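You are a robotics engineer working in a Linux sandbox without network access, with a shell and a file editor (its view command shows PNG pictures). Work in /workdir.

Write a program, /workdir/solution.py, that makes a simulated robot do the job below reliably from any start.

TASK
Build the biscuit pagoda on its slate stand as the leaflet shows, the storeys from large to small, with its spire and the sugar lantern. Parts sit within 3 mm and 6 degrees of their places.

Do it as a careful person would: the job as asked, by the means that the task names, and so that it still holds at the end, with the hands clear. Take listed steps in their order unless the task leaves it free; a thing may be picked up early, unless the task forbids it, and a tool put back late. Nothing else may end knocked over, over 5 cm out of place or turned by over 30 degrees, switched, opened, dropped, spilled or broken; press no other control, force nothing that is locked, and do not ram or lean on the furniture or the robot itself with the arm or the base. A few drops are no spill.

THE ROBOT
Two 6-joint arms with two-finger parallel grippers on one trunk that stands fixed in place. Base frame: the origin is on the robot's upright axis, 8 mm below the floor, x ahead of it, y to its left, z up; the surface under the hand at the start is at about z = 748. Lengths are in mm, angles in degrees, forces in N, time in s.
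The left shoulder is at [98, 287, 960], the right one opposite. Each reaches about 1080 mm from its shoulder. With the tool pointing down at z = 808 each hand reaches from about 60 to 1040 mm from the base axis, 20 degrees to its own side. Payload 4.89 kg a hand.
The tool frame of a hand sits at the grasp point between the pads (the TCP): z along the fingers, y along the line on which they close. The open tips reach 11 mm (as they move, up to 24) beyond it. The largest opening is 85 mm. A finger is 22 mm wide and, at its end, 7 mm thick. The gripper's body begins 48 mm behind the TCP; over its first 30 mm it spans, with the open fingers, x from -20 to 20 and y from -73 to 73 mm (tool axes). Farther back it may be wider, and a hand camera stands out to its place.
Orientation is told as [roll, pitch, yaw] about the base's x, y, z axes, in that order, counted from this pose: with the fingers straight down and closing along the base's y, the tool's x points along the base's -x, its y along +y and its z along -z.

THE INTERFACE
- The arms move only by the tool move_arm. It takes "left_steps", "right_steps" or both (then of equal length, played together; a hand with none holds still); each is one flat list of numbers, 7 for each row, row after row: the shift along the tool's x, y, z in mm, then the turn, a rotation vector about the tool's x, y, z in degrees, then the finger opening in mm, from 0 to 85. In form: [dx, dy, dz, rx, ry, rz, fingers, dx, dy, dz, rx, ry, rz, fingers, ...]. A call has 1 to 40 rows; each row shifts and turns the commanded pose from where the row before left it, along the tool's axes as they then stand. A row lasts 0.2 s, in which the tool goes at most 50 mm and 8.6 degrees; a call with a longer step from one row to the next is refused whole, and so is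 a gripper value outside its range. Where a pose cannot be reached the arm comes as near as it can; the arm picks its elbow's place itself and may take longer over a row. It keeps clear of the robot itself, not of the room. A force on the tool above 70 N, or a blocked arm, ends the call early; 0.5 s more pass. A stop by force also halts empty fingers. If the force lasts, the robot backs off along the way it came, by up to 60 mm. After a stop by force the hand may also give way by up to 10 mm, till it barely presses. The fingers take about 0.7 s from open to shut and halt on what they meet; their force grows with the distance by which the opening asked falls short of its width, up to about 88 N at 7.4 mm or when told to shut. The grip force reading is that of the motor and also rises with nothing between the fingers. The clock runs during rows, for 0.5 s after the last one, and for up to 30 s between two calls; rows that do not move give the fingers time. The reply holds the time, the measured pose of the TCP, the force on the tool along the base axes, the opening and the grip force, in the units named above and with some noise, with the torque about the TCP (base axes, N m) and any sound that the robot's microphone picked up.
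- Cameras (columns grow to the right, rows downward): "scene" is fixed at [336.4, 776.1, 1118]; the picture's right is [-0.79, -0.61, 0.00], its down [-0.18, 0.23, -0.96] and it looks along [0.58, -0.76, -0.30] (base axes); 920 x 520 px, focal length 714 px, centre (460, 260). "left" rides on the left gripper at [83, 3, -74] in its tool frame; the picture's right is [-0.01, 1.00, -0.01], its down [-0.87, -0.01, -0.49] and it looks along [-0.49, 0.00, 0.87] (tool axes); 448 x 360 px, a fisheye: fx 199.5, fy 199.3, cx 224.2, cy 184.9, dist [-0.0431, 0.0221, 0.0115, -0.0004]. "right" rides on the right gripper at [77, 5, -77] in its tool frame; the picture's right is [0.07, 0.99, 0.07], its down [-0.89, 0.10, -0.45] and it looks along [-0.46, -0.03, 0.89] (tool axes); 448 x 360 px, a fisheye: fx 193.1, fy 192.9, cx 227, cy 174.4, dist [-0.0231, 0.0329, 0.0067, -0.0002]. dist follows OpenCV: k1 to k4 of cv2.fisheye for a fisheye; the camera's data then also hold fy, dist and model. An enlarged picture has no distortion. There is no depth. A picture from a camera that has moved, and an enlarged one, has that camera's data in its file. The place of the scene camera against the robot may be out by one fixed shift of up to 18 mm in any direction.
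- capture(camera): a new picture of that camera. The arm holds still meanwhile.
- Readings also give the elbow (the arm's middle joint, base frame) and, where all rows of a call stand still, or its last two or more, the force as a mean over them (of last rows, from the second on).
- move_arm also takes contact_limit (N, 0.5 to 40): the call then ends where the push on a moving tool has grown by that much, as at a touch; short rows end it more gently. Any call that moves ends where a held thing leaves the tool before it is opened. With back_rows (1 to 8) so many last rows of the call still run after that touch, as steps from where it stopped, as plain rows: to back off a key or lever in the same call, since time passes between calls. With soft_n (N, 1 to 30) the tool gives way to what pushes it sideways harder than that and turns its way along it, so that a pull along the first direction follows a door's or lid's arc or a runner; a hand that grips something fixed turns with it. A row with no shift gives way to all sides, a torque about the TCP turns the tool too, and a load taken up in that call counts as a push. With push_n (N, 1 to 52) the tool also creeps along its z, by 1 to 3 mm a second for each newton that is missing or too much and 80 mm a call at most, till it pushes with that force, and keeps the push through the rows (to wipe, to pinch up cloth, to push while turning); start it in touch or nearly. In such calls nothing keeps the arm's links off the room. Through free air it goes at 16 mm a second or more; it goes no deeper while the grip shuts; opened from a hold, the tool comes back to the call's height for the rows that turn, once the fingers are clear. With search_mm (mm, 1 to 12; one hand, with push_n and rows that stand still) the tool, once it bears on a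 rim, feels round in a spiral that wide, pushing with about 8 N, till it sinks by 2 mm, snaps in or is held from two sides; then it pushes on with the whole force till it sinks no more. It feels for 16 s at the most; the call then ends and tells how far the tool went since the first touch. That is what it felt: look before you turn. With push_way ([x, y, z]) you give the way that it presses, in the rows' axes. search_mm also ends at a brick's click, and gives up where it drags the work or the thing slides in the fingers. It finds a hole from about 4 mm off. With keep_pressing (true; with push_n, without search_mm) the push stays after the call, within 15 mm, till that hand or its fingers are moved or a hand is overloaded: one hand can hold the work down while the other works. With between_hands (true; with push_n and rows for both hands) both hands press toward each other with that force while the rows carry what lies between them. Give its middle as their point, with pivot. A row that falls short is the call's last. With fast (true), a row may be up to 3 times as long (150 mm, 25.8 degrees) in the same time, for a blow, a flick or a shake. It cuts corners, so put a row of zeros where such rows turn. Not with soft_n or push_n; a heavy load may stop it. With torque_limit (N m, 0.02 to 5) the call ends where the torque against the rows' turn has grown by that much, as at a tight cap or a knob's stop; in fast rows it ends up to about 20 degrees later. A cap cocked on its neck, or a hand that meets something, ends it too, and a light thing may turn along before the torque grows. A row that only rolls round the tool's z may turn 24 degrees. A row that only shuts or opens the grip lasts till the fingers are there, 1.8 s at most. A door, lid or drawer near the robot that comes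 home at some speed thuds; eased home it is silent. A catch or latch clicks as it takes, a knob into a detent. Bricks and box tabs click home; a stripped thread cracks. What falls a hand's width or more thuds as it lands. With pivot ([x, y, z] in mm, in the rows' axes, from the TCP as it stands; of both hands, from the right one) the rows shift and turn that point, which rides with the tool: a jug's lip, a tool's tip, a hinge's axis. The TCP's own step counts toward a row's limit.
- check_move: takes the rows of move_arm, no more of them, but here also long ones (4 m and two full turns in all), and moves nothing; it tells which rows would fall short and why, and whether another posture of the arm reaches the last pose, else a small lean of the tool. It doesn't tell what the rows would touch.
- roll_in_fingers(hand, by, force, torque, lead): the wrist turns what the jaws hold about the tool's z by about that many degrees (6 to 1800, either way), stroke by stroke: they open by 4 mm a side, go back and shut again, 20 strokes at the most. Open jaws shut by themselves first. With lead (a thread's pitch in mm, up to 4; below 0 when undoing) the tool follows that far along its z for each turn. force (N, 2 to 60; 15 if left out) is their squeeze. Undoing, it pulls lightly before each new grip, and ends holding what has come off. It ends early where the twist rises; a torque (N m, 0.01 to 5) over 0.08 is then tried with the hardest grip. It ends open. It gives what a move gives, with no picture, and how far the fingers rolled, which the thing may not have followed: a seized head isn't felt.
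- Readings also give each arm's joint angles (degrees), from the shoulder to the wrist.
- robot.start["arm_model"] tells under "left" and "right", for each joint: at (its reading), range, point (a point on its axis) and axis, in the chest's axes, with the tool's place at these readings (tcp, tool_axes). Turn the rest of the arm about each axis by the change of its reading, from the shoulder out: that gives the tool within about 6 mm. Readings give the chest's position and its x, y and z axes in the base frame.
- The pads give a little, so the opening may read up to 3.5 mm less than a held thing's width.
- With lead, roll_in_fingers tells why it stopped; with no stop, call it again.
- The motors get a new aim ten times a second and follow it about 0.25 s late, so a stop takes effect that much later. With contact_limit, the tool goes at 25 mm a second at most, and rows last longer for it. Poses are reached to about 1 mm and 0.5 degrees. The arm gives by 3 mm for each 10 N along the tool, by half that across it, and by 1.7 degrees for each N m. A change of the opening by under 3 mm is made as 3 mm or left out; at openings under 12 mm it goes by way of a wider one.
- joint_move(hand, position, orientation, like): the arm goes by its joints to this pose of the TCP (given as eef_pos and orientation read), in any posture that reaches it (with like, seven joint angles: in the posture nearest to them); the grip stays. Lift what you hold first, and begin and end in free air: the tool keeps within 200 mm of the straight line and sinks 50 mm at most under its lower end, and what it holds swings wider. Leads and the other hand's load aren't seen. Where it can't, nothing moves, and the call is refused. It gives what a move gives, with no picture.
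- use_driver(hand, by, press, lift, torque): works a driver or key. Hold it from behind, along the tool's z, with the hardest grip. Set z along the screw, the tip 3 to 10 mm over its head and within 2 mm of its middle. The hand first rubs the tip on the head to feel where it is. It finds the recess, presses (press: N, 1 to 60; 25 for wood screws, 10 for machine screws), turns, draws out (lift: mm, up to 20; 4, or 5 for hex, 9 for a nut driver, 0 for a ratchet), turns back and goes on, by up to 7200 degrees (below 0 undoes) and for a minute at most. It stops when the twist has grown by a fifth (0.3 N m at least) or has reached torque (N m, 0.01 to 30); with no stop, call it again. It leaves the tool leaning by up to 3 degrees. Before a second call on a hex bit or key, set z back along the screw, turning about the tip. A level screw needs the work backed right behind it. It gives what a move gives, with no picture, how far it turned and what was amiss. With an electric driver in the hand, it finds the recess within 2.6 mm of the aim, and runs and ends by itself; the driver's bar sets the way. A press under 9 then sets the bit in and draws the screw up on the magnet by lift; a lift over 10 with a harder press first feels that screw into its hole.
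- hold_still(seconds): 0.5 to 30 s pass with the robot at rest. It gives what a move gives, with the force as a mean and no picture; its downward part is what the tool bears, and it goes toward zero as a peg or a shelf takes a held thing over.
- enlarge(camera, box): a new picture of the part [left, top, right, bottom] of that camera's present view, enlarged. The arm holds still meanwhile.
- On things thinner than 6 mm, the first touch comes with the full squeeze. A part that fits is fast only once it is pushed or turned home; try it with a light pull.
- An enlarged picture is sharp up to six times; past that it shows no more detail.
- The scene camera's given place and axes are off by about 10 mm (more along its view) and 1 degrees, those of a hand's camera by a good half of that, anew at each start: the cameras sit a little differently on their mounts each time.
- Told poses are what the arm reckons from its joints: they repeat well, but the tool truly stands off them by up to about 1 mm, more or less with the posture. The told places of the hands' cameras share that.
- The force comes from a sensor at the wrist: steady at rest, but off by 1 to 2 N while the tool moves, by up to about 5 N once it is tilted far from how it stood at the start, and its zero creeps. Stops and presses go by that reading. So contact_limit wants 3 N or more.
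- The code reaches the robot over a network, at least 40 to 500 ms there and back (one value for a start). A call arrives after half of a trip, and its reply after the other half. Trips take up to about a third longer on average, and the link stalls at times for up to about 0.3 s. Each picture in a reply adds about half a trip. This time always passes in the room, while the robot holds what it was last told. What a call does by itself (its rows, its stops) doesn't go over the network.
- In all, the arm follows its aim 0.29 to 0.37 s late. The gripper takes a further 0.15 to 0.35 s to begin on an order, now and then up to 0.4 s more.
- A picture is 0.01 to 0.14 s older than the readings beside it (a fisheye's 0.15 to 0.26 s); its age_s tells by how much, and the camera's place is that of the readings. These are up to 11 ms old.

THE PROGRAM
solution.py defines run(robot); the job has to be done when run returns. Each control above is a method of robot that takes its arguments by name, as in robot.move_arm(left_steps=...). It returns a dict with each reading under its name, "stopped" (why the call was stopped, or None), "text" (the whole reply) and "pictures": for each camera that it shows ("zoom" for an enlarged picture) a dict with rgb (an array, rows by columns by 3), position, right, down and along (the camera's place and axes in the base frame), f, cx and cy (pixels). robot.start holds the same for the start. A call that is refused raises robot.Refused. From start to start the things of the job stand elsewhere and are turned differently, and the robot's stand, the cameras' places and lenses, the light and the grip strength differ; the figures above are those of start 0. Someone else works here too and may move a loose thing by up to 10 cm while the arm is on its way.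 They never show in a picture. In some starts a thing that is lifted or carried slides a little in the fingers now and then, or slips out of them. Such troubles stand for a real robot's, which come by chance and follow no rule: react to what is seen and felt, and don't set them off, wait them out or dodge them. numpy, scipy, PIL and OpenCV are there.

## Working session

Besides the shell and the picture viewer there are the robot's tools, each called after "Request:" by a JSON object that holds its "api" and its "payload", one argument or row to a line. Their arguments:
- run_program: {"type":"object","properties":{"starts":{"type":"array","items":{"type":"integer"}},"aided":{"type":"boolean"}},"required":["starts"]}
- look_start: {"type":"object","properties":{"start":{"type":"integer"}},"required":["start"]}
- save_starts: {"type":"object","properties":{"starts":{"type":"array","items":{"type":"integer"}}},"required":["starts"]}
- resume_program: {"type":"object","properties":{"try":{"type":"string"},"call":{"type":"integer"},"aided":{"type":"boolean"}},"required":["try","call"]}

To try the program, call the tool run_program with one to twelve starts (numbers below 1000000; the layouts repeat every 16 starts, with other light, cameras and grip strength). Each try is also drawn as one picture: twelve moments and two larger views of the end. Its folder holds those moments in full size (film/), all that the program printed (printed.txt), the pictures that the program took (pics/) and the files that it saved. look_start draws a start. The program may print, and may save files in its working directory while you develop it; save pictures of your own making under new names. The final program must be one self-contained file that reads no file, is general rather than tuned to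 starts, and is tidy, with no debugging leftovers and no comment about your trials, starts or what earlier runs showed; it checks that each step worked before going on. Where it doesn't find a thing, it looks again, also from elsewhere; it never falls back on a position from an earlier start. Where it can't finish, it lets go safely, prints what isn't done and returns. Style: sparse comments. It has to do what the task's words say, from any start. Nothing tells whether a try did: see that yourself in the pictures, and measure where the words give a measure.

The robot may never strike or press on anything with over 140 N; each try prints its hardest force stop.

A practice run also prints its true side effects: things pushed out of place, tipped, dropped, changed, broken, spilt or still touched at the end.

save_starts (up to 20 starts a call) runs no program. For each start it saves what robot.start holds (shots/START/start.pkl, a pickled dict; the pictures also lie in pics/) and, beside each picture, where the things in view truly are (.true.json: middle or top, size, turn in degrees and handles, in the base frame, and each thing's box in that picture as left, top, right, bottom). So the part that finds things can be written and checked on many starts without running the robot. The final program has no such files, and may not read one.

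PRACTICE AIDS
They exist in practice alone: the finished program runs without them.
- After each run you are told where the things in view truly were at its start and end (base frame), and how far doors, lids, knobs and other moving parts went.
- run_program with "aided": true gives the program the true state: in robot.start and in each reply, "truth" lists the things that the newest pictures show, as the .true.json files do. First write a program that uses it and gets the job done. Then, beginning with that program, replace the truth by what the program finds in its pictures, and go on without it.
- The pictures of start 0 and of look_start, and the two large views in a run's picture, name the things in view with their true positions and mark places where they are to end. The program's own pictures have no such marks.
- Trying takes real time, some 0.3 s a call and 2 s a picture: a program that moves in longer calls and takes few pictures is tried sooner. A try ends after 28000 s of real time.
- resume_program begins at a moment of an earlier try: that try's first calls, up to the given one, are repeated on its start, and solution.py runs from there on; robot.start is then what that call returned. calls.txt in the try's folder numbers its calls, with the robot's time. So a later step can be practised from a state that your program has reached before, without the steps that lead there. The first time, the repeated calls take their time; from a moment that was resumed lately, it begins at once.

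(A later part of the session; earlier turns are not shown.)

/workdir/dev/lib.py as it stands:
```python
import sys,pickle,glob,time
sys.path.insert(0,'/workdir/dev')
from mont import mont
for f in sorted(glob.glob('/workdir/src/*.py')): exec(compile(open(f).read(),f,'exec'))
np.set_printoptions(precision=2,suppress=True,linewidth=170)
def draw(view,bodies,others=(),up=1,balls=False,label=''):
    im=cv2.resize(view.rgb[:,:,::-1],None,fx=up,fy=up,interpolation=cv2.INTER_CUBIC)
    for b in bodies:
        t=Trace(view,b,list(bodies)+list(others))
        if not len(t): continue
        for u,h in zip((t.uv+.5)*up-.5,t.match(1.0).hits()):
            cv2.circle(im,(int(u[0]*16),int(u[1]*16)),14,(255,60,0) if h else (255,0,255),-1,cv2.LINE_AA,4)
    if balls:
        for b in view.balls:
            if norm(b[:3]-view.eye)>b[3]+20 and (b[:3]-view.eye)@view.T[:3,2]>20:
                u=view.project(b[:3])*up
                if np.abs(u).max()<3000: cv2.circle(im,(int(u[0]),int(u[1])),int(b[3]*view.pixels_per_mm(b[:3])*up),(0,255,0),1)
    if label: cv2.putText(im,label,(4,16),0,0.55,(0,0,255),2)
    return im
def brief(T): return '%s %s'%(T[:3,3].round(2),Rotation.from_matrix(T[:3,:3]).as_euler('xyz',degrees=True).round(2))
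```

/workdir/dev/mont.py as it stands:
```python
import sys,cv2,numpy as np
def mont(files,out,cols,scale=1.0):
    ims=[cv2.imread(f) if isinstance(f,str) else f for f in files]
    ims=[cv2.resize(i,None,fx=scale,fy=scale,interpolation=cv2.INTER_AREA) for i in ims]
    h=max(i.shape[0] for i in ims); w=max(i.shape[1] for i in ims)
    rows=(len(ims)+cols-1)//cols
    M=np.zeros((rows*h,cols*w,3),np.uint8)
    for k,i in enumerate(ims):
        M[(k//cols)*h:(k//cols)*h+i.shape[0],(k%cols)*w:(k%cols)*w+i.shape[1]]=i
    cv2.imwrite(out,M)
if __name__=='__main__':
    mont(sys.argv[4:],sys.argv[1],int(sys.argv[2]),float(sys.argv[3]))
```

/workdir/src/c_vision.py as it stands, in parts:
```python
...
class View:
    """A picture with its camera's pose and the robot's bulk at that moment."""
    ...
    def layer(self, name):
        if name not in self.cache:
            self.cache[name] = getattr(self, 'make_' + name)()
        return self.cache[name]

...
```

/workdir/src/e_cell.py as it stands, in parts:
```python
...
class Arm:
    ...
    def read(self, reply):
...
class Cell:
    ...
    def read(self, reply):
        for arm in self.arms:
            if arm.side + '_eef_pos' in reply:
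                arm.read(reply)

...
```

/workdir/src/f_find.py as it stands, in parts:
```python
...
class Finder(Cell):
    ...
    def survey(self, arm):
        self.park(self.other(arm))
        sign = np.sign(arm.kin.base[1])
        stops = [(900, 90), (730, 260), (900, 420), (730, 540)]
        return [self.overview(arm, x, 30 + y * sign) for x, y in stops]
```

Request:
{"api": "run_program", "payload": {
  "starts": [8,13],
  "aided": true
}}

```text
start 8: the program ran to its end; ended at 142 s after 78 calls; force stops 0; side effects: none; picture: runs/006_start8/film.png
truly, at the start (base frame, mm): slate pagoda stand middle [814.0, -18.0, 765.0], turned 9.0 degrees; large wall biscuit middle [991.0, 316.0, 788.0], turned -108.0 degrees; large chocolate roof middle [919.0, -191.0, 766.0], turned 86.0 degrees; large wall biscuit middle [775.0, 252.0, 788.0], turned -108.0 degrees; middle wall biscuit middle [864.0, 223.0, 788.0], turned -108.0 degrees; small wall biscuit middle [952.0, 195.0, 788.0], turned -108.0 degrees; middle chocolate roof middle [907.0, -342.0, 766.0], turned -83.0 degrees; small wall biscuit middle [903.0, 344.0, 788.0], turned -108.0 degrees; small chocolate roof middle [768.0, -189.0, 766.0], turned 82.0 degrees; middle wall biscuit middle [815.0, 373.0, 788.0], turned -108.0 degrees; gilded chocolate spire middle [608.0, -280.0, 750.0], turned -96.0 degrees; sugar lantern middle [766.0, -233.0, 778.0], turned 2.0 degrees; ornament holder middle [767.0, -317.0, 762.0], turned -94.0 degrees; biscuit holder middle [883.0, 284.0, 760.0], turned 72.0 degrees; white prep board middle [868.0, 14.0, 748.0], turned -94.0 degrees
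truly, at the end (base frame, mm): slate pagoda stand middle [814.0, -18.0, 765.0], turned 9.0 degrees; large wall biscuit middle [991.0, 316.0, 788.0], turned -108.0 degrees; large chocolate roof middle [919.0, -191.0, 766.0], turned 86.0 degrees; large wall biscuit middle [775.0, 252.0, 788.0], turned -108.0 degrees; middle wall biscuit middle [864.0, 223.0, 788.0], turned -108.0 degrees; small wall biscuit middle [952.0, 195.0, 788.0], turned -108.0 degrees; middle chocolate roof middle [907.0, -342.0, 766.0], turned -83.0 degrees; small wall biscuit middle [903.0, 344.0, 788.0], turned -108.0 degrees; small chocolate roof middle [768.0, -189.0, 766.0], turned 82.0 degrees; middle wall biscuit middle [815.0, 373.0, 788.0], turned -108.0 degrees; gilded chocolate spire middle [608.0, -280.0, 750.0], turned -96.0 degrees; sugar lantern middle [766.0, -233.0, 778.0], turned 2.0 degrees; ornament holder middle [767.0, -317.0, 762.0], turned -94.0 degrees; biscuit holder middle [883.0, 284.0, 760.0], turned 72.0 degrees
ok [ 1.51 -0.78  0.09] 0.9794615271898283 [array([0.98, 1.  , 0.92], dtype=float32), array([1.04, 1.  , 0.9 ], dtype=float32)] cpu 5.517905452

start 13: the program ran to its end; ended at 138 s after 78 calls; force stops 0; side effects: none; picture: runs/006_start13/film.png
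truly, at the start (base frame, mm): slate pagoda stand middle [874.0, 74.0, 770.0], turned 171.0 degrees; large wall biscuit middle [916.0, 443.0, 791.0], turned -74.0 degrees; large chocolate roof middle [949.0, -104.0, 771.0], turned -172.0 degrees; large wall biscuit middle [780.0, 280.0, 791.0], turned -74.0 degrees; middle wall biscuit middle [864.0, 303.0, 791.0], turned -74.0 degrees; small wall biscuit middle [949.0, 327.0, 791.0], turned 106.0 degrees; middle chocolate roof middle [963.0, -251.0, 771.0], turned 160.0 degrees; small wall biscuit middle [832.0, 419.0, 791.0], turned -74.0 degrees; small chocolate roof middle [798.0, -87.0, 771.0], turned 71.0 degrees; middle wall biscuit middle [747.0, 395.0, 791.0], turned -74.0 degrees; gilded chocolate spire middle [748.0, -250.0, 795.0], turned -16.0 degrees; sugar lantern middle [1050.0, -249.0, 790.0], turned 10.0 degrees; biscuit holder middle [848.0, 361.0, 765.0], turned 106.0 degrees; ornament holder middle [806.0, -245.0, 767.0], turned -86.0 degrees; white prep board middle [863.0, 93.0, 753.0], turned -86.0 degrees
truly, at the end (base frame, mm): slate pagoda stand middle [874.0, 74.0, 770.0], turned 171.0 degrees; large wall biscuit middle [916.0, 443.0, 791.0], turned -74.0 degrees; large chocolate roof middle [949.0, -104.0, 771.0], turned -172.0 degrees; large wall biscuit middle [780.0, 280.0, 791.0], turned -74.0 degrees; middle wall biscuit middle [864.0, 303.0, 791.0], turned -74.0 degrees; small wall biscuit middle [949.0, 327.0, 791.0], turned 106.0 degrees; middle chocolate roof middle [963.0, -251.0, 771.0], turned 160.0 degrees; small wall biscuit middle [832.0, 419.0, 791.0], turned -74.0 degrees; small chocolate roof middle [798.0, -87.0, 771.0], turned 71.0 degrees; middle wall biscuit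 middle [747.0, 395.0, 791.0], turned -74.0 degrees; gilded chocolate spire middle [748.0, -250.0, 795.0], turned -16.0 degrees; sugar lantern middle [1050.0, -249.0, 790.0], turned 10.0 degrees; biscuit holder middle [848.0, 361.0, 765.0], turned 106.0 degrees; ornament holder middle [806.0, -245.0, 767.0], turned -86.0 degrees
ok [-0.78 -0.77 -0.28] 0.9251188025606469 [array([1.05, 1.  , 0.89], dtype=float32), array([1.06, 1.  , 0.89], dtype=float32)] cpu 5.744082708
```

```bash
cd /workdir; grep -E "mount|track" runs/006_start8/log.txt | cut -c1-175 | sed -n '1,3p;14,19p;30,33p'; grep -h mount runs/006_start13/log.txt | sed -n '8p;16p'
cat >> dev/lib.py <<'E'
class Run:
    def __init__(s,d):
        s.d=d if d.startswith('/') else '/workdir/runs/'+d
        D=pickle.load(open(s.d+'/rec.pkl','rb')); s.rec=D['rec']; s.views=D['views']
        s.files=sorted(f for f in glob.glob(s.d+'/pics/*.png'))
    def view(s,n):
        lens,T,balls,white=s.views[n]
        f=[f for f in s.files if int(f.split('/')[-1].split('_')[0])==n][0]
        return View(dict(lens,rgb=cv2.imread(f)[:,:,::-1].copy()),T,balls.astype(float),white)
E
python3 - <<'E'
exec(open('/workdir/dev/lib.py').read())
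r=Run('006_start8'); sv=pickle.load(open(r.d+'/survey.pkl','rb')); ims=[]
vs=[r.view(n) for n in sv['views']]
for v in vs: ims.append(v.rgb[:,:,::-1])
for v in [vs[i] for i in (0,1,4,5)]: ims.append((np.dstack([0*v.layer('green'),v.layer('green'),v.layer('amber')])*255).astype(np.uint8))
mont(ims,'/workdir/pics/m1.png',4)
E
```

```text
[4 6] R0 track slate stand [4] q 0.96 [784.54 -14.24 783.11] [-0.05  0.61  9.11] moved 3.01 1.08
[4 6] R1 track slate stand [4] q 0.61 [784.75 -14.62 782.44] [   0.09    0.13 -170.56] moved 5.62 0.58
[4 6] R2 track slate stand [4] q 0.15 [783.98  -7.18 799.66] [-0.38  0.43 23.45] moved 18.71 11.56
[19 33] mount [-5.25  1.58  2.82] [-0.3   0.13 -0.23] stand [790.66 -22.28 776.55] [-0.    0.05  9.53] s 0.9808 err 0.13
[22 38] R9 track slate stand [22] q 1.00 [790.6  -21.99 776.37] [-0.15 -0.07  9.52] moved 0.34 0.19
[22 38] mount [-5.34  1.45  2.86] [-0.32  0.11 -0.1 ] stand [790.54 -22.22 776.65] [ 0.01 -0.03  9.43] s 0.9797 err 0.16
[25 45] R10 track slate stand [25] q 1.00 [790.46 -22.06 776.82] [0.07 0.06 9.41] moved 0.25 0.12
[25 45] mount [-5.42  1.6   2.85] [-0.3   0.14 -0.13] stand [790.56 -22.19 776.71] [ 0.03 -0.    9.47] s 0.9798 err 0.16
[28 50] R11 track slate stand [28] q 1.00 [790.38 -22.09 776.73] [0.12 0.05 9.44] moved 0.20 0.12
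[44 84] mount [-0.76 -0.24 10.76] [-0.32 -0.5   0.12] stand [789.33 -21.29 776.44] [0.04 0.04 9.46] s 0.9795 err 0.21
[47 89] R17 track slate stand [47] q 1.00 [788.81 -21.35 776.89] [-0.05  0.16  9.45] moved 0.69 0.15
[47 89] mount [-0.9  -0.2  10.54] [-0.3  -0.48  0.03] stand [789.16 -21.46 776.68] [-0.02  0.06  9.54] s 0.9795 err 0.23
[50 95] R18 track slate stand [50] q 0.99 [788.68 -21.85 776.96] [-0.2   0.14  9.47] moved 0.68 0.21
[28 49] mount [-3.61  2.57 11.83] [-0.73 -0.21 -0.01] stand [896.56  68.7  780.02] [ -0.22  -0.13 170.83] s 0.9251 err 0.44
[53 98] mount [-2.92 -8.03  4.7 ] [-0.41 -0.21  0.5 ] stand [897.34  69.46 780.3 ] [ -0.    -0.01 170.99] s 0.9250 err 0.26Traceback (most recent call last):
  File "<stdin>", line 3, in <module>
  File "<string>", line 28, in view
IndexError: list index out of range
```

View /workdir/pics/m1.png

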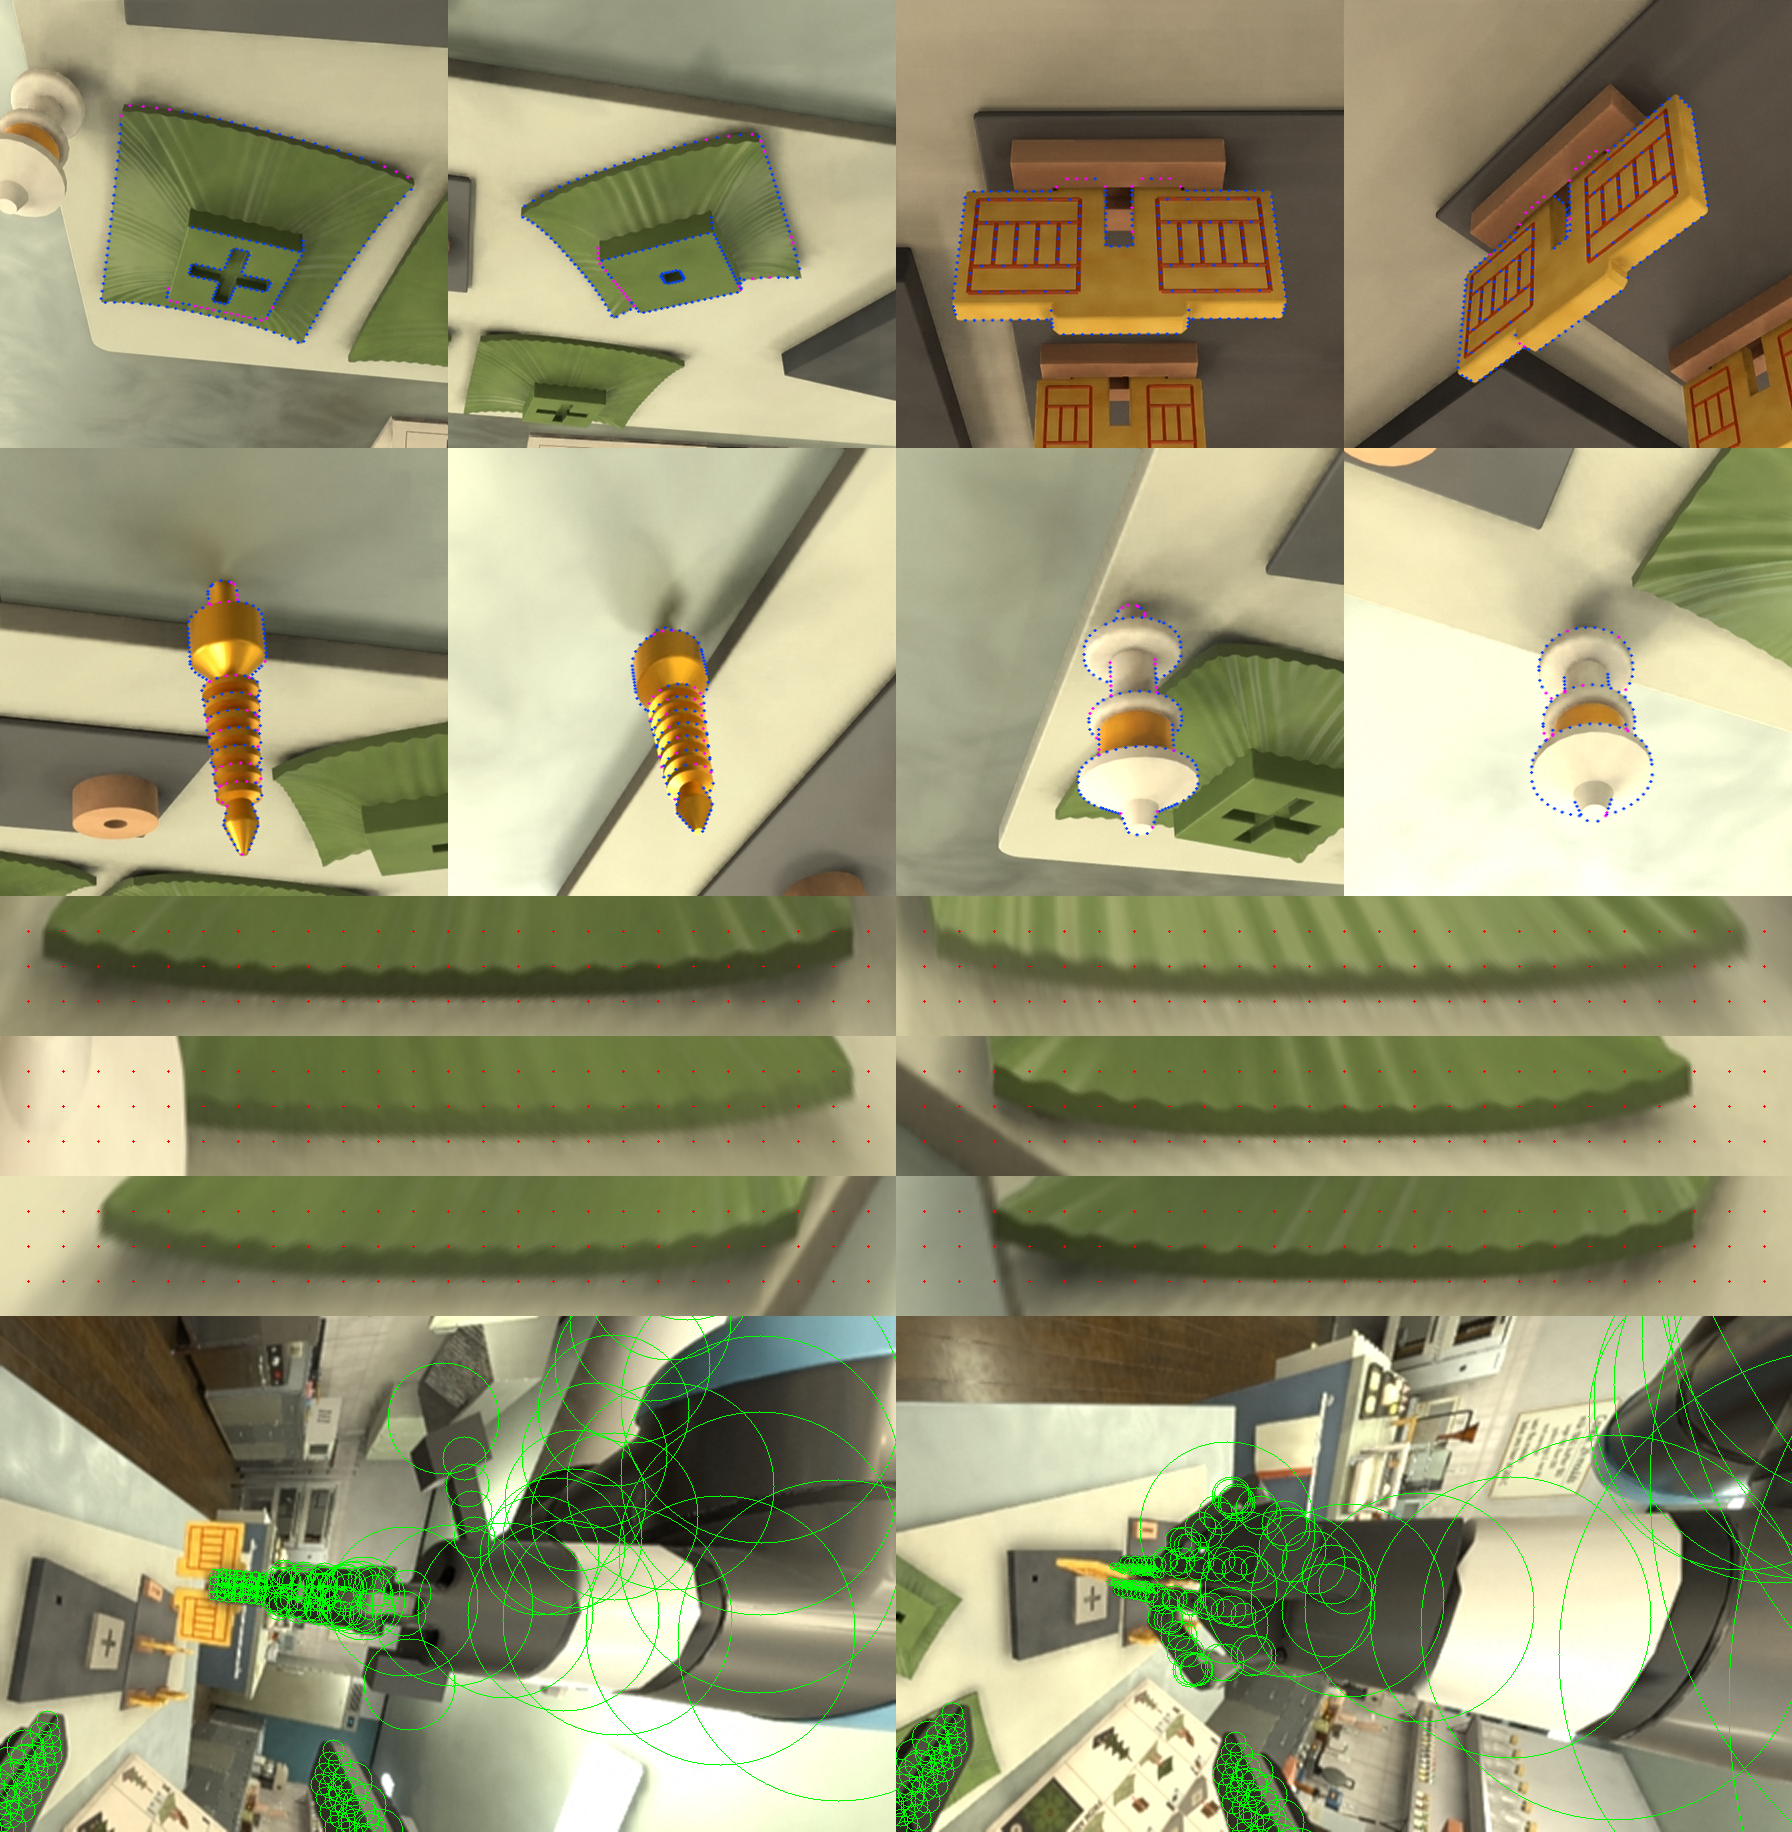

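```bash
cd /workdir && ls -la . src dev runs && wc -l src/*.py dev/*.py
```

```text
.:
total 92
drwxr-xr-x  8 agent agent  4096 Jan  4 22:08 .
drwxr-xr-x 22 root  root   4096 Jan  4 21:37 ..
drwxr-xr-x  2 agent agent  4096 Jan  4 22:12 dev
drwxr-xr-x  2 agent agent  4096 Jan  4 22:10 pics
drwxr-xr-x  7 agent agent  4096 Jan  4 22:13 runs
drwxr-xr-x 24 agent agent  4096 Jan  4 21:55 shots
-rw-r--r--  1 agent agent 57283 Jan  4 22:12 solution.py
drwxr-xr-x  2 agent agent  4096 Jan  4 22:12 src
drwxr-xr-x  3 agent agent  4096 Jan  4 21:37 start0

dev:
total 72
drwxr-xr-x 2 agent agent 4096 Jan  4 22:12 .
drwxr-xr-x 8 agent agent 4096 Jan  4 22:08 ..
-rw-r--r-- 1 agent agent 1609 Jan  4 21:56 ex1.py
-rw-r--r-- 1 agent agent 3234 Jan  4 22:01 ex2.py
-rw-r--r-- 1 agent agent 3198 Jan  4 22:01 ex_base.py
-rw-r--r-- 1 agent agent 1654 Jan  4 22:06 fit_stand.py
-rw-r--r-- 1 agent agent 2887 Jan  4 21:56 kin0.py
-rw-r--r-- 1 agent agent 1607 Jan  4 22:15 lib.py
-rw-r--r-- 1 agent agent  593 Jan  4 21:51 mont.py
-rw-r--r-- 1 agent agent 3097 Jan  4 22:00 proto.py
-rw-r--r-- 1 agent agent 1416 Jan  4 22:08 rect.py
-rw-r--r-- 1 agent agent  462 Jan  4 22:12 run_survey.py
-rw-r--r-- 1 agent agent  403 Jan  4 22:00 showshots.py
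-rw-r--r-- 1 agent agent 2323 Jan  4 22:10 t1.py
-rw-r--r-- 1 agent agent 3912 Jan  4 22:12 wrap.py
-rw-r--r-- 1 agent agent  927 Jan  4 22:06 x_left.pkl
-rw-r--r-- 1 agent agent  687 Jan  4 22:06 x_right.pkl
-rw-r--r-- 1 agent agent  663 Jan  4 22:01 x_stand.pkl

runs:
total 28
drwxr-xr-x 7 agent agent 4096 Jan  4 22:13 .
drwxr-xr-x 8 agent agent 4096 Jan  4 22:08 ..
drwxr-xr-x 4 agent agent 4096 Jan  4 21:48 002_start0
drwxr-xr-x 4 agent agent 4096 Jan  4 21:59 004_start0
drwxr-xr-x 4 agent agent 4096 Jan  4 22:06 005_start0
drwxr-xr-x 4 agent agent 4096 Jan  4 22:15 006_start13
drwxr-xr-x 4 agent agent 4096 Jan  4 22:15 006_start8

src:
total 76
drwxr-xr-x 2 agent agent  4096 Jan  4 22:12 .
drwxr-xr-x 8 agent agent  4096 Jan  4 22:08 ..
-rw-r--r-- 1 agent agent  2132 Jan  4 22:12 a_geom.py
-rw-r--r-- 1 agent agent 12693 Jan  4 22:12 b_shapes.py
-rw-r--r-- 1 agent agent 13265 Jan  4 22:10 c_vision.py
-rw-r--r-- 1 agent agent  5697 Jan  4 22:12 d_kin.py
-rw-r--r-- 1 agent agent 12508 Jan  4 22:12 e_cell.py
-rw-r--r-- 1 agent agent  6614 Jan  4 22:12 f_find.py
   94 src/a_geom.py
  295 src/b_shapes.py
  280 src/c_vision.py
  111 src/d_kin.py
  258 src/e_cell.py
  131 src/f_find.py
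   31 dev/ex1.py
   46 dev/ex2.py
   60 dev/ex_base.py
   30 dev/fit_stand.py
   62 dev/kin0.py
   29 dev/lib.py
   12 dev/mont.py
   61 dev/proto.py
   25 dev/rect.py
    9 dev/run_survey.py
   10 dev/showshots.py
   33 dev/t1.py
   71 dev/wrap.py
 1648 total
```

```bash
cd /workdir && cat src/a_geom.py src/b_shapes.py
```

```text
"""Builds the biscuit pagoda: finds the parts with the cameras, plans grasps, and sets each part in by sight and touch."""
import itertools

import cv2
import numpy as np
from scipy import ndimage
from scipy.optimize import least_squares
from scipy.sparse.csgraph import dijkstra
from scipy.spatial.distance import cdist
from scipy.spatial.transform import Rotation

X, Y, Z = np.eye(3)
DOWN = np.diag([-1.0, 1.0, -1.0])


# ---------------------------------------------------------------- geometry

def norm(v):
    return float(np.linalg.norm(v))


def unit(v):
    v = np.asarray(v, float)
    return v / np.maximum(np.linalg.norm(v, axis=-1, keepdims=True), 1e-12)


def cross(a, b):
    return np.array([a[1] * b[2] - a[2] * b[1], a[2] * b[0] - a[0] * b[2], a[0] * b[1] - a[1] * b[0]])


def rot(degrees):
    return cv2.Rodrigues(np.radians(np.asarray(degrees, float)))[0]


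def rotvec(R):
    return Rotation.from_matrix(R[:3, :3]).as_rotvec(degrees=True)


def pose(p=(0, 0, 0), R=None):
    T = np.eye(4)
    T[:3, 3] = p
    if R is not None:
        T[:3, :3] = R
    return T


def turn(degrees):
    return pose(R=rot(degrees))


def inv(T):
    return pose(-T[:3, :3].T @ T[:3, 3], T[:3, :3].T)


def apply(T, points):
    return np.asarray(points, float) @ T[:3, :3].T + T[:3, 3]


def shifted(T, d):
    return pose(d) @ T


def angle(a, b):
    return float(np.degrees(np.arctan2(norm(cross(a, b)), np.dot(a, b))))


def angle_about(axis, a, b):
    return float(np.degrees(np.arctan2(cross(a, b) @ axis, a @ b - (a @ axis) * (b @ axis))))


def wrap(a, period=360.0):
    return (a + period / 2) % period - period / 2


def heading(degrees):
    return np.array([np.cos(np.radians(degrees)), np.sin(np.radians(degrees)), 0.0])


def bearing(v):
    return float(np.degrees(np.arctan2(v[1], v[0])))


def axes(z, y):
    z = unit(z)
    x = unit(cross(y, z))
    return np.column_stack([x, cross(z, x), z])


def gap(A, B):
    """Distance and angle between two poses."""
    chord = min(1.0, norm(A[:3, :3] - B[:3, :3]) / np.sqrt(8))
    return norm(A[:3, 3] - B[:3, 3]), float(np.degrees(2 * np.arcsin(chord)))


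# ---------------------------------------------------------------- shapes of the kit (mm, before its common scale)

SHARP, ROUNDED, ICING = range(3)


def box_distance(p, low, high):
    q = np.maximum(np.asarray(low) - p, p - np.asarray(high))
    return np.linalg.norm(np.maximum(q, 0), axis=-1) + np.minimum(q.max(-1), 0)


def both_distance(a, b):
    return np.hypot(np.maximum(a, 0), np.maximum(b, 0)) + np.minimum(np.maximum(a, b), 0)


def rectangle(x0, x1, y0, y1):
    return [(x0, y0), (x1, y0), (x1, y1), (x0, y1)]


def square(half, x=0.0, y=0.0):
    return rectangle(x - half, x + half, y - half, y + half)


def cross_socket(a=18.5, b=3.95):
    return [(a, -b), (a, b), (b, b), (b, a), (-b, a), (-b, b), (-a, b), (-a, -b), (-b, -b), (-b, -a), (b, -a), (b, -b)]


def lattice(low, high, step):
    ticks = [np.linspace(a, b, max(2, int(round((b - a) / step)) + 1)) for a, b in zip(low, high)]
    return np.stack(np.meshgrid(*ticks, indexing='ij'), -1)


class Figure:
    """Signed distance to a plane polygon."""

    def __init__(self, corners, cell=0.2):
        corners = np.array(corners, float)
        self.cell, self.low, self.high = cell, corners.min(0) - 12, corners.max(0) + 12
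        mask = np.zeros((np.ceil((self.high - self.low) / cell).astype(int) + 1)[::-1], np.uint8)
        cv2.fillPoly(mask, [np.round((corners - self.low) / cell).astype(np.int32)], 1)
        self.table = (ndimage.distance_transform_edt(1 - mask) - ndimage.distance_transform_edt(mask)) * cell

    def __call__(self, u, v):
        cu, cv = np.clip(u, self.low[0], self.high[0]), np.clip(v, self.low[1], self.high[1])
        near = self.table[np.rint((cv - self.low[1]) / self.cell).astype(int),
                          np.rint((cu - self.low[0]) / self.cell).astype(int)]
        return near + 0.95 * np.hypot(u - cu, v - cv)


class Shape:
    colour = None
    rounding = 0.0

    def __init__(self, low, high):
        self.low, self.high = np.array(low, float), np.array(high, float)
        self.middle = (self.low + self.high) / 2
        self.radius = norm(self.high - self.middle)
        self.rows = []

    def distance(self, p):
        return box_distance(p, self.low, self.high)

    def coloured(self, p):
        return np.ones(len(p), bool)

    def add_edge(self, a, b, n1, n2, kind=SHARP, step=2.5):
        a, b = np.array(a, float), np.array(b, float)
        length = norm(b - a)
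        if length > 2:
            count = max(1, int(round((length - 1) / step)))
            for t in (0.5 + (np.arange(count) + 0.5) * (length - 1) / count) / length:
                self.rows.append([*(a + t * (b - a)), *unit(b - a), *n1, *n2, kind])

    def add_rim(self, corners, z, face=Z, hole=False, step=2.5):
        for a, b in zip(corners, corners[1:] + corners[:1]):
            side = unit([b[1] - a[1], a[0] - b[0], 0]) * (-1 if hole else 1)
            self.add_edge((*a, z), (*b, z), face, side, step=step)

    def add_uprights(self, half, z0, z1):
        for sx, sy in itertools.product((-1, 1), repeat=2):
            self.add_edge((sx * half, sy * half, z0), (sx * half, sy * half, z1), sx * X, sy * Y)

    def finish(self, step):
        self.edges = np.array(self.rows)
        p = lattice(self.low, self.high, step).reshape(-1, 3)
        p = p[np.abs(self.distance(p)) < step / 2]
        for _ in range(3):
            n = unit(np.stack([self.distance(p + 0.7 * e) - self.distance(p - 0.7 * e) for e in (X, Y, Z)], 1))
            p = p - n * self.distance(p)[:, None]
        self.skin, self.normals = p, n

    def features(self, eye):
        """Points, directions and kinds of the edges that face an eye."""
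        P, D, N1, N2 = (self.edges[:, i:i + 3] for i in (0, 3, 6, 9))
        kind = self.edges[:, 12]
        sight = unit(eye - P)
        a, b = (N1 * sight).sum(1), (N2 * sight).sum(1)
        outline = (a > 0) != (b > 0)
        keep = np.select([kind == SHARP, kind == ROUNDED], [outline | (np.minimum(a, b) > 0.12), outline], a > 0.3)
        keep &= np.abs((D * sight).sum(1)) < 0.95
        out = unit(np.cross(D, sight))
        out *= np.sign((out * (N1 + N2)).sum(1))[:, None]
        inset = (N1 + N2) / (1.001 + (N1 * N2).sum(1))[:, None]
        P = P + (self.rounding * outline)[:, None] * (out - inset)
        return P[keep], D[keep], kind[keep]


class Stand(Shape):
    """Origin in the mouth of the plinth's socket, x along the slate."""
    lantern_hole = np.array([100.0, -35.0, -8.0])

    def __init__(self):
        super().__init__((-80, -70, -24), (130, 70, 0))
        self.add_rim(cross_socket(), 0, hole=True)
        self.add_rim(square(34), 0, step=4)
        self.add_rim(square(4.4, *self.lantern_hole[:2]), -8, hole=True, step=2)
        first = len(self.rows)
        self.add_rim(rectangle(-80, 130, -70, 70), -8, step=6)
        for row in self.rows[first:]:
            row[12] = ROUNDED
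        self.rounding = 0.4
        self.finish(8)

    def distance(self, p):
        return np.minimum(box_distance(p, self.low, (130, 70, -8)), box_distance(p, (-34, -34, -9), (34, 34, 0)))


class Wall(Shape):
    """Origin in the middle, faces along y; the slot opens upward (1) or downward (-1)."""
    colour = 'amber'
    rounding = 0.6
    shoulder, tab = 21.0, 5.0

    def __init__(self, half, panes, slot):
        super().__init__((-half, -3.5, -26), (half, 3.5, 26))
        self.half, self.slot = half, slot
        right = [(16.8, -26), (18, -24.8), (18, -21), (half - 0.7, -21), (half, -20.3), (half, 20.3), (half - 0.7, 21),
                 (18, 21), (18, 24.8), (16.8, 26), (5, 26), (3.85, 24.8), (3.85, -0.4)]
        corners = [(x * slot, z * slot) for x, z in right + [(-x, z) for x, z in right[::-1]]]
        self.figure = Figure(corners)
        sides = [unit([b[1] - a[1], 0, a[0] - b[0]]) for a, b in zip(corners, corners[1:] + corners[:1])]
        for i, (a, b) in enumerate(zip(corners, corners[1:] + corners[:1])):
            for s in (-1, 1):
                self.add_edge((a[0], 3.5 * s, a[1]), (b[0], 3.5 * s, b[1]), s * Y, sides[i], ROUNDED)
            if cross(sides[i - 1], sides[i])[1] < 0:
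                self.add_edge((a[0], -3, a[1]), (a[0], 3, a[1]), sides[i - 1], sides[i], ROUNDED, 1.5)
        for s, hand in itertools.product((-1, 1), repeat=2):
            bars = hand * np.linspace(11, half - 4, panes + 1)
            lines = [((a, z), (b, z)) for z in (-17, -8, 8, 17) for a, b in zip(bars, bars[1:])]
            lines += [((x, -8), (x, 8)) for x in bars]
            lines += [((x, 8 * up), (x, 17 * up)) for x in bars[[0, -1]] for up in (-1, 1)]
            for a, b in lines:
                self.add_edge((a[0], 3.7 * s, a[1]), (b[0], 3.7 * s, b[1]), s * Y, s * Y, ICING, 4.2)
        self.finish(3.5)

    def distance(self, p):
        return both_distance(self.figure(p[..., 0], p[..., 2]), np.abs(p[..., 1]) - 3.5)


class Roof(Shape):
    """Origin in the mouth of the socket on its underside."""
    colour = 'green'
    height, block, eave = 26.0, 25.0, 3.8
    rounding = 0.3

    def __init__(self, half, top):
        super().__init__((-half, -half, 0), (half, half, self.height))
        self.half = half
        self.add_rim(square(4.4) if top else cross_socket(), self.height, hole=True, step=1.5 if top else 2.5)
        self.add_rim(cross_socket(), 0, face=-Z, hole=True)
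        self.add_rim(square(self.block), self.height, step=3)
        self.add_uprights(self.block, 17, self.height)
        ticks = np.linspace(-half, half, 25)
        for quarter in range(4):
            R = rot(Z * 90 * quarter)
            for a, b in zip(ticks, ticks[1:]):
                A, B = (R @ (half, t, self.upturn(t / half)) for t in (a, b))
                self.add_edge(A, B, R @ X, -Z, ROUNDED, 9)
                self.add_edge(A + Z * self.eave, B + Z * self.eave, R @ X, Z, ROUNDED, 9)
        self.finish(6)

    @staticmethod
    def upturn(t):
        return 0.6 + 6.0 * np.abs(t) ** 2.8

    def distance(self, p):
        ax, ay = np.abs(p[..., 0]), np.abs(p[..., 1])
        far = np.maximum(np.maximum(ax, ay), 1)
        out = np.clip((far - self.block) / (self.half - self.block), 0, 1)
        under = self.upturn(np.minimum(ax, ay) / far) * out ** 2
        over = under + self.eave + (16 - self.eave) * (1 - out) ** 1.7
        skirt = both_distance(both_distance(ax - self.half, ay - self.half),
                              0.92 * np.maximum(under - p[..., 2], p[..., 2] - over))
        return np.minimum(skirt, box_distance(p, (-self.block, -self.block, 0), (self.block, self.block, self.height)))


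class Ornament(Shape):
    """A turned piece; origin at the foot of its peg."""
    colour = 'amber'
    peg = 12.0

    def __init__(self, profile, grip, band):
        profile = np.array(profile, float)
        wide, self.length = profile.max(0)
        super().__init__((-wide, -wide, 0), (wide, wide, self.length))
        self.wide, self.grip, self.band = wide, grip, band
        self.figure = Figure(np.vstack([profile, profile[::-1] * (-1, 1)]))
        along = unit(np.diff(profile, axis=0))
        normal = np.stack([along[:, 1], -along[:, 0]], 1)
        for i in range(1, len(profile) - 1):
            r, z = profile[i]
            bend = along[i - 1, 0] * along[i, 1] - along[i - 1, 1] * along[i, 0]
            if bend > 0:
                for phi in np.linspace(0, 360, int(r * 2.6), endpoint=False):
                    h = heading(phi)
                    n1, n2 = (n[0] * h + n[1] * Z for n in normal[i - 1:i + 1])
                    self.rows.append([*(r * h + z * Z), *heading(phi + 90), *n1, *n2, ROUNDED])
        flanks = []
        for a, b, d, n in zip(profile, profile[1:], along, normal):
            count = int(norm(b - a) / 1.5)
            if n[0] > 0.3:
                flanks += [[*(a + (k + 0.5) / count * (b - a)), *d, *n] for k in range(count)]
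        self.flanks = np.array(flanks)
        self.finish(2.5)

    def distance(self, p):
        return self.figure(np.hypot(p[..., 0], p[..., 1]), p[..., 2])

    def coloured(self, p):
        return (p[:, 2] > self.band[0]) & (p[:, 2] < self.band[1])

    def features(self, eye):
        found = [super().features(eye)]
        r, z, dr, dz, nr, nz = self.flanks.T
        c = (r - nz * (eye[2] - z) / nr) / max(np.hypot(eye[0], eye[1]), 1e-6)
        ok = np.abs(c) < 0.97
        for s in (-1, 1):
            phi = np.arctan2(eye[1], eye[0]) + s * np.arccos(c[ok])
            h = np.stack([np.cos(phi), np.sin(phi)], 1)
            found.append((np.c_[h * r[ok, None], z[ok]], np.c_[h * dr[ok, None], dz[ok]], np.full(len(h), ROUNDED)))
        return tuple(np.concatenate(column) for column in zip(*found))


def spire_shape():
    profile = [(0, 0), (2.8, 0), (3.9, 1.2), (3.9, 12), (10, 12), (10, 24), (3.3, 31)]
    for i in range(7):
        z, r = 33.0 + 4.88 * i, 7.45 - 0.3 * i
        profile += [(2.9, z - 0.3), (r, z), (r, z + 1.4), (2.9, z + 1.9)]
    return Ornament(profile + [(2.9, 65.5), (4.3, 71.3), (1.1, 79), (0, 79)], grip=18.0, band=(-1, 80))


def lantern_shape():
    return Ornament([(0, 0), (2.8, 0), (3.9, 1.2), (3.9, 12), (12.5, 12), (13, 12.5), (13, 15.3), (12.3, 16), (6, 16),
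                     (6, 34), (11.5, 34), (12, 34.5), (12, 36.4), (11.4, 37), (9.5, 37), (9.5, 52), (15, 52),
                     (15, 54.8), (4.8, 61.2), (3, 67), (0, 67)], grip=53.4, band=(37.5, 51.5))


class Body:
    def __init__(self, name, shape, T=None, scale=1.0):
        self.name, self.shape, self.T, self.scale = name, shape, T, scale

    def at(self, T):
        return Body(self.name, self.shape, T, self.scale)

    def world(self, p):
        return apply(self.T, np.asarray(p, float) * self.scale)

    def local(self, p):
        return (np.asarray(p) - self.T[:3, 3]) @ self.T[:3, :3] / self.scale

    @property
    def middle(self):
        return self.world(self.shape.middle)

    @property
    def radius(self):
        return self.shape.radius * self.scale

    def distance(self, p):
        return self.shape.distance(self.local(p)) * self.scale

    def hides(self, points, eye):
        p = self.local(points)
        ray = self.local(eye) - p
        d = unit(ray)
        d = np.where(np.abs(d) < 1e-9, 1e-9, d)
        a, b = (self.shape.low - p) / d, (self.shape.high - p) / d
        enter = np.maximum(np.minimum(a, b).max(1), 1.0)
        leave = np.minimum(np.maximum(a, b).min(1), np.linalg.norm(ray, axis=1))
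        hit = leave > enter
        if hit.any():
            t = enter[hit, None] + (leave - enter)[hit, None] * np.linspace(0.02, 0.99, 36) ** 1.4
            hit[hit] = (self.shape.distance(p[hit, None] + t[..., None] * d[hit, None]) < -0.3).any(1)
        return hit
```

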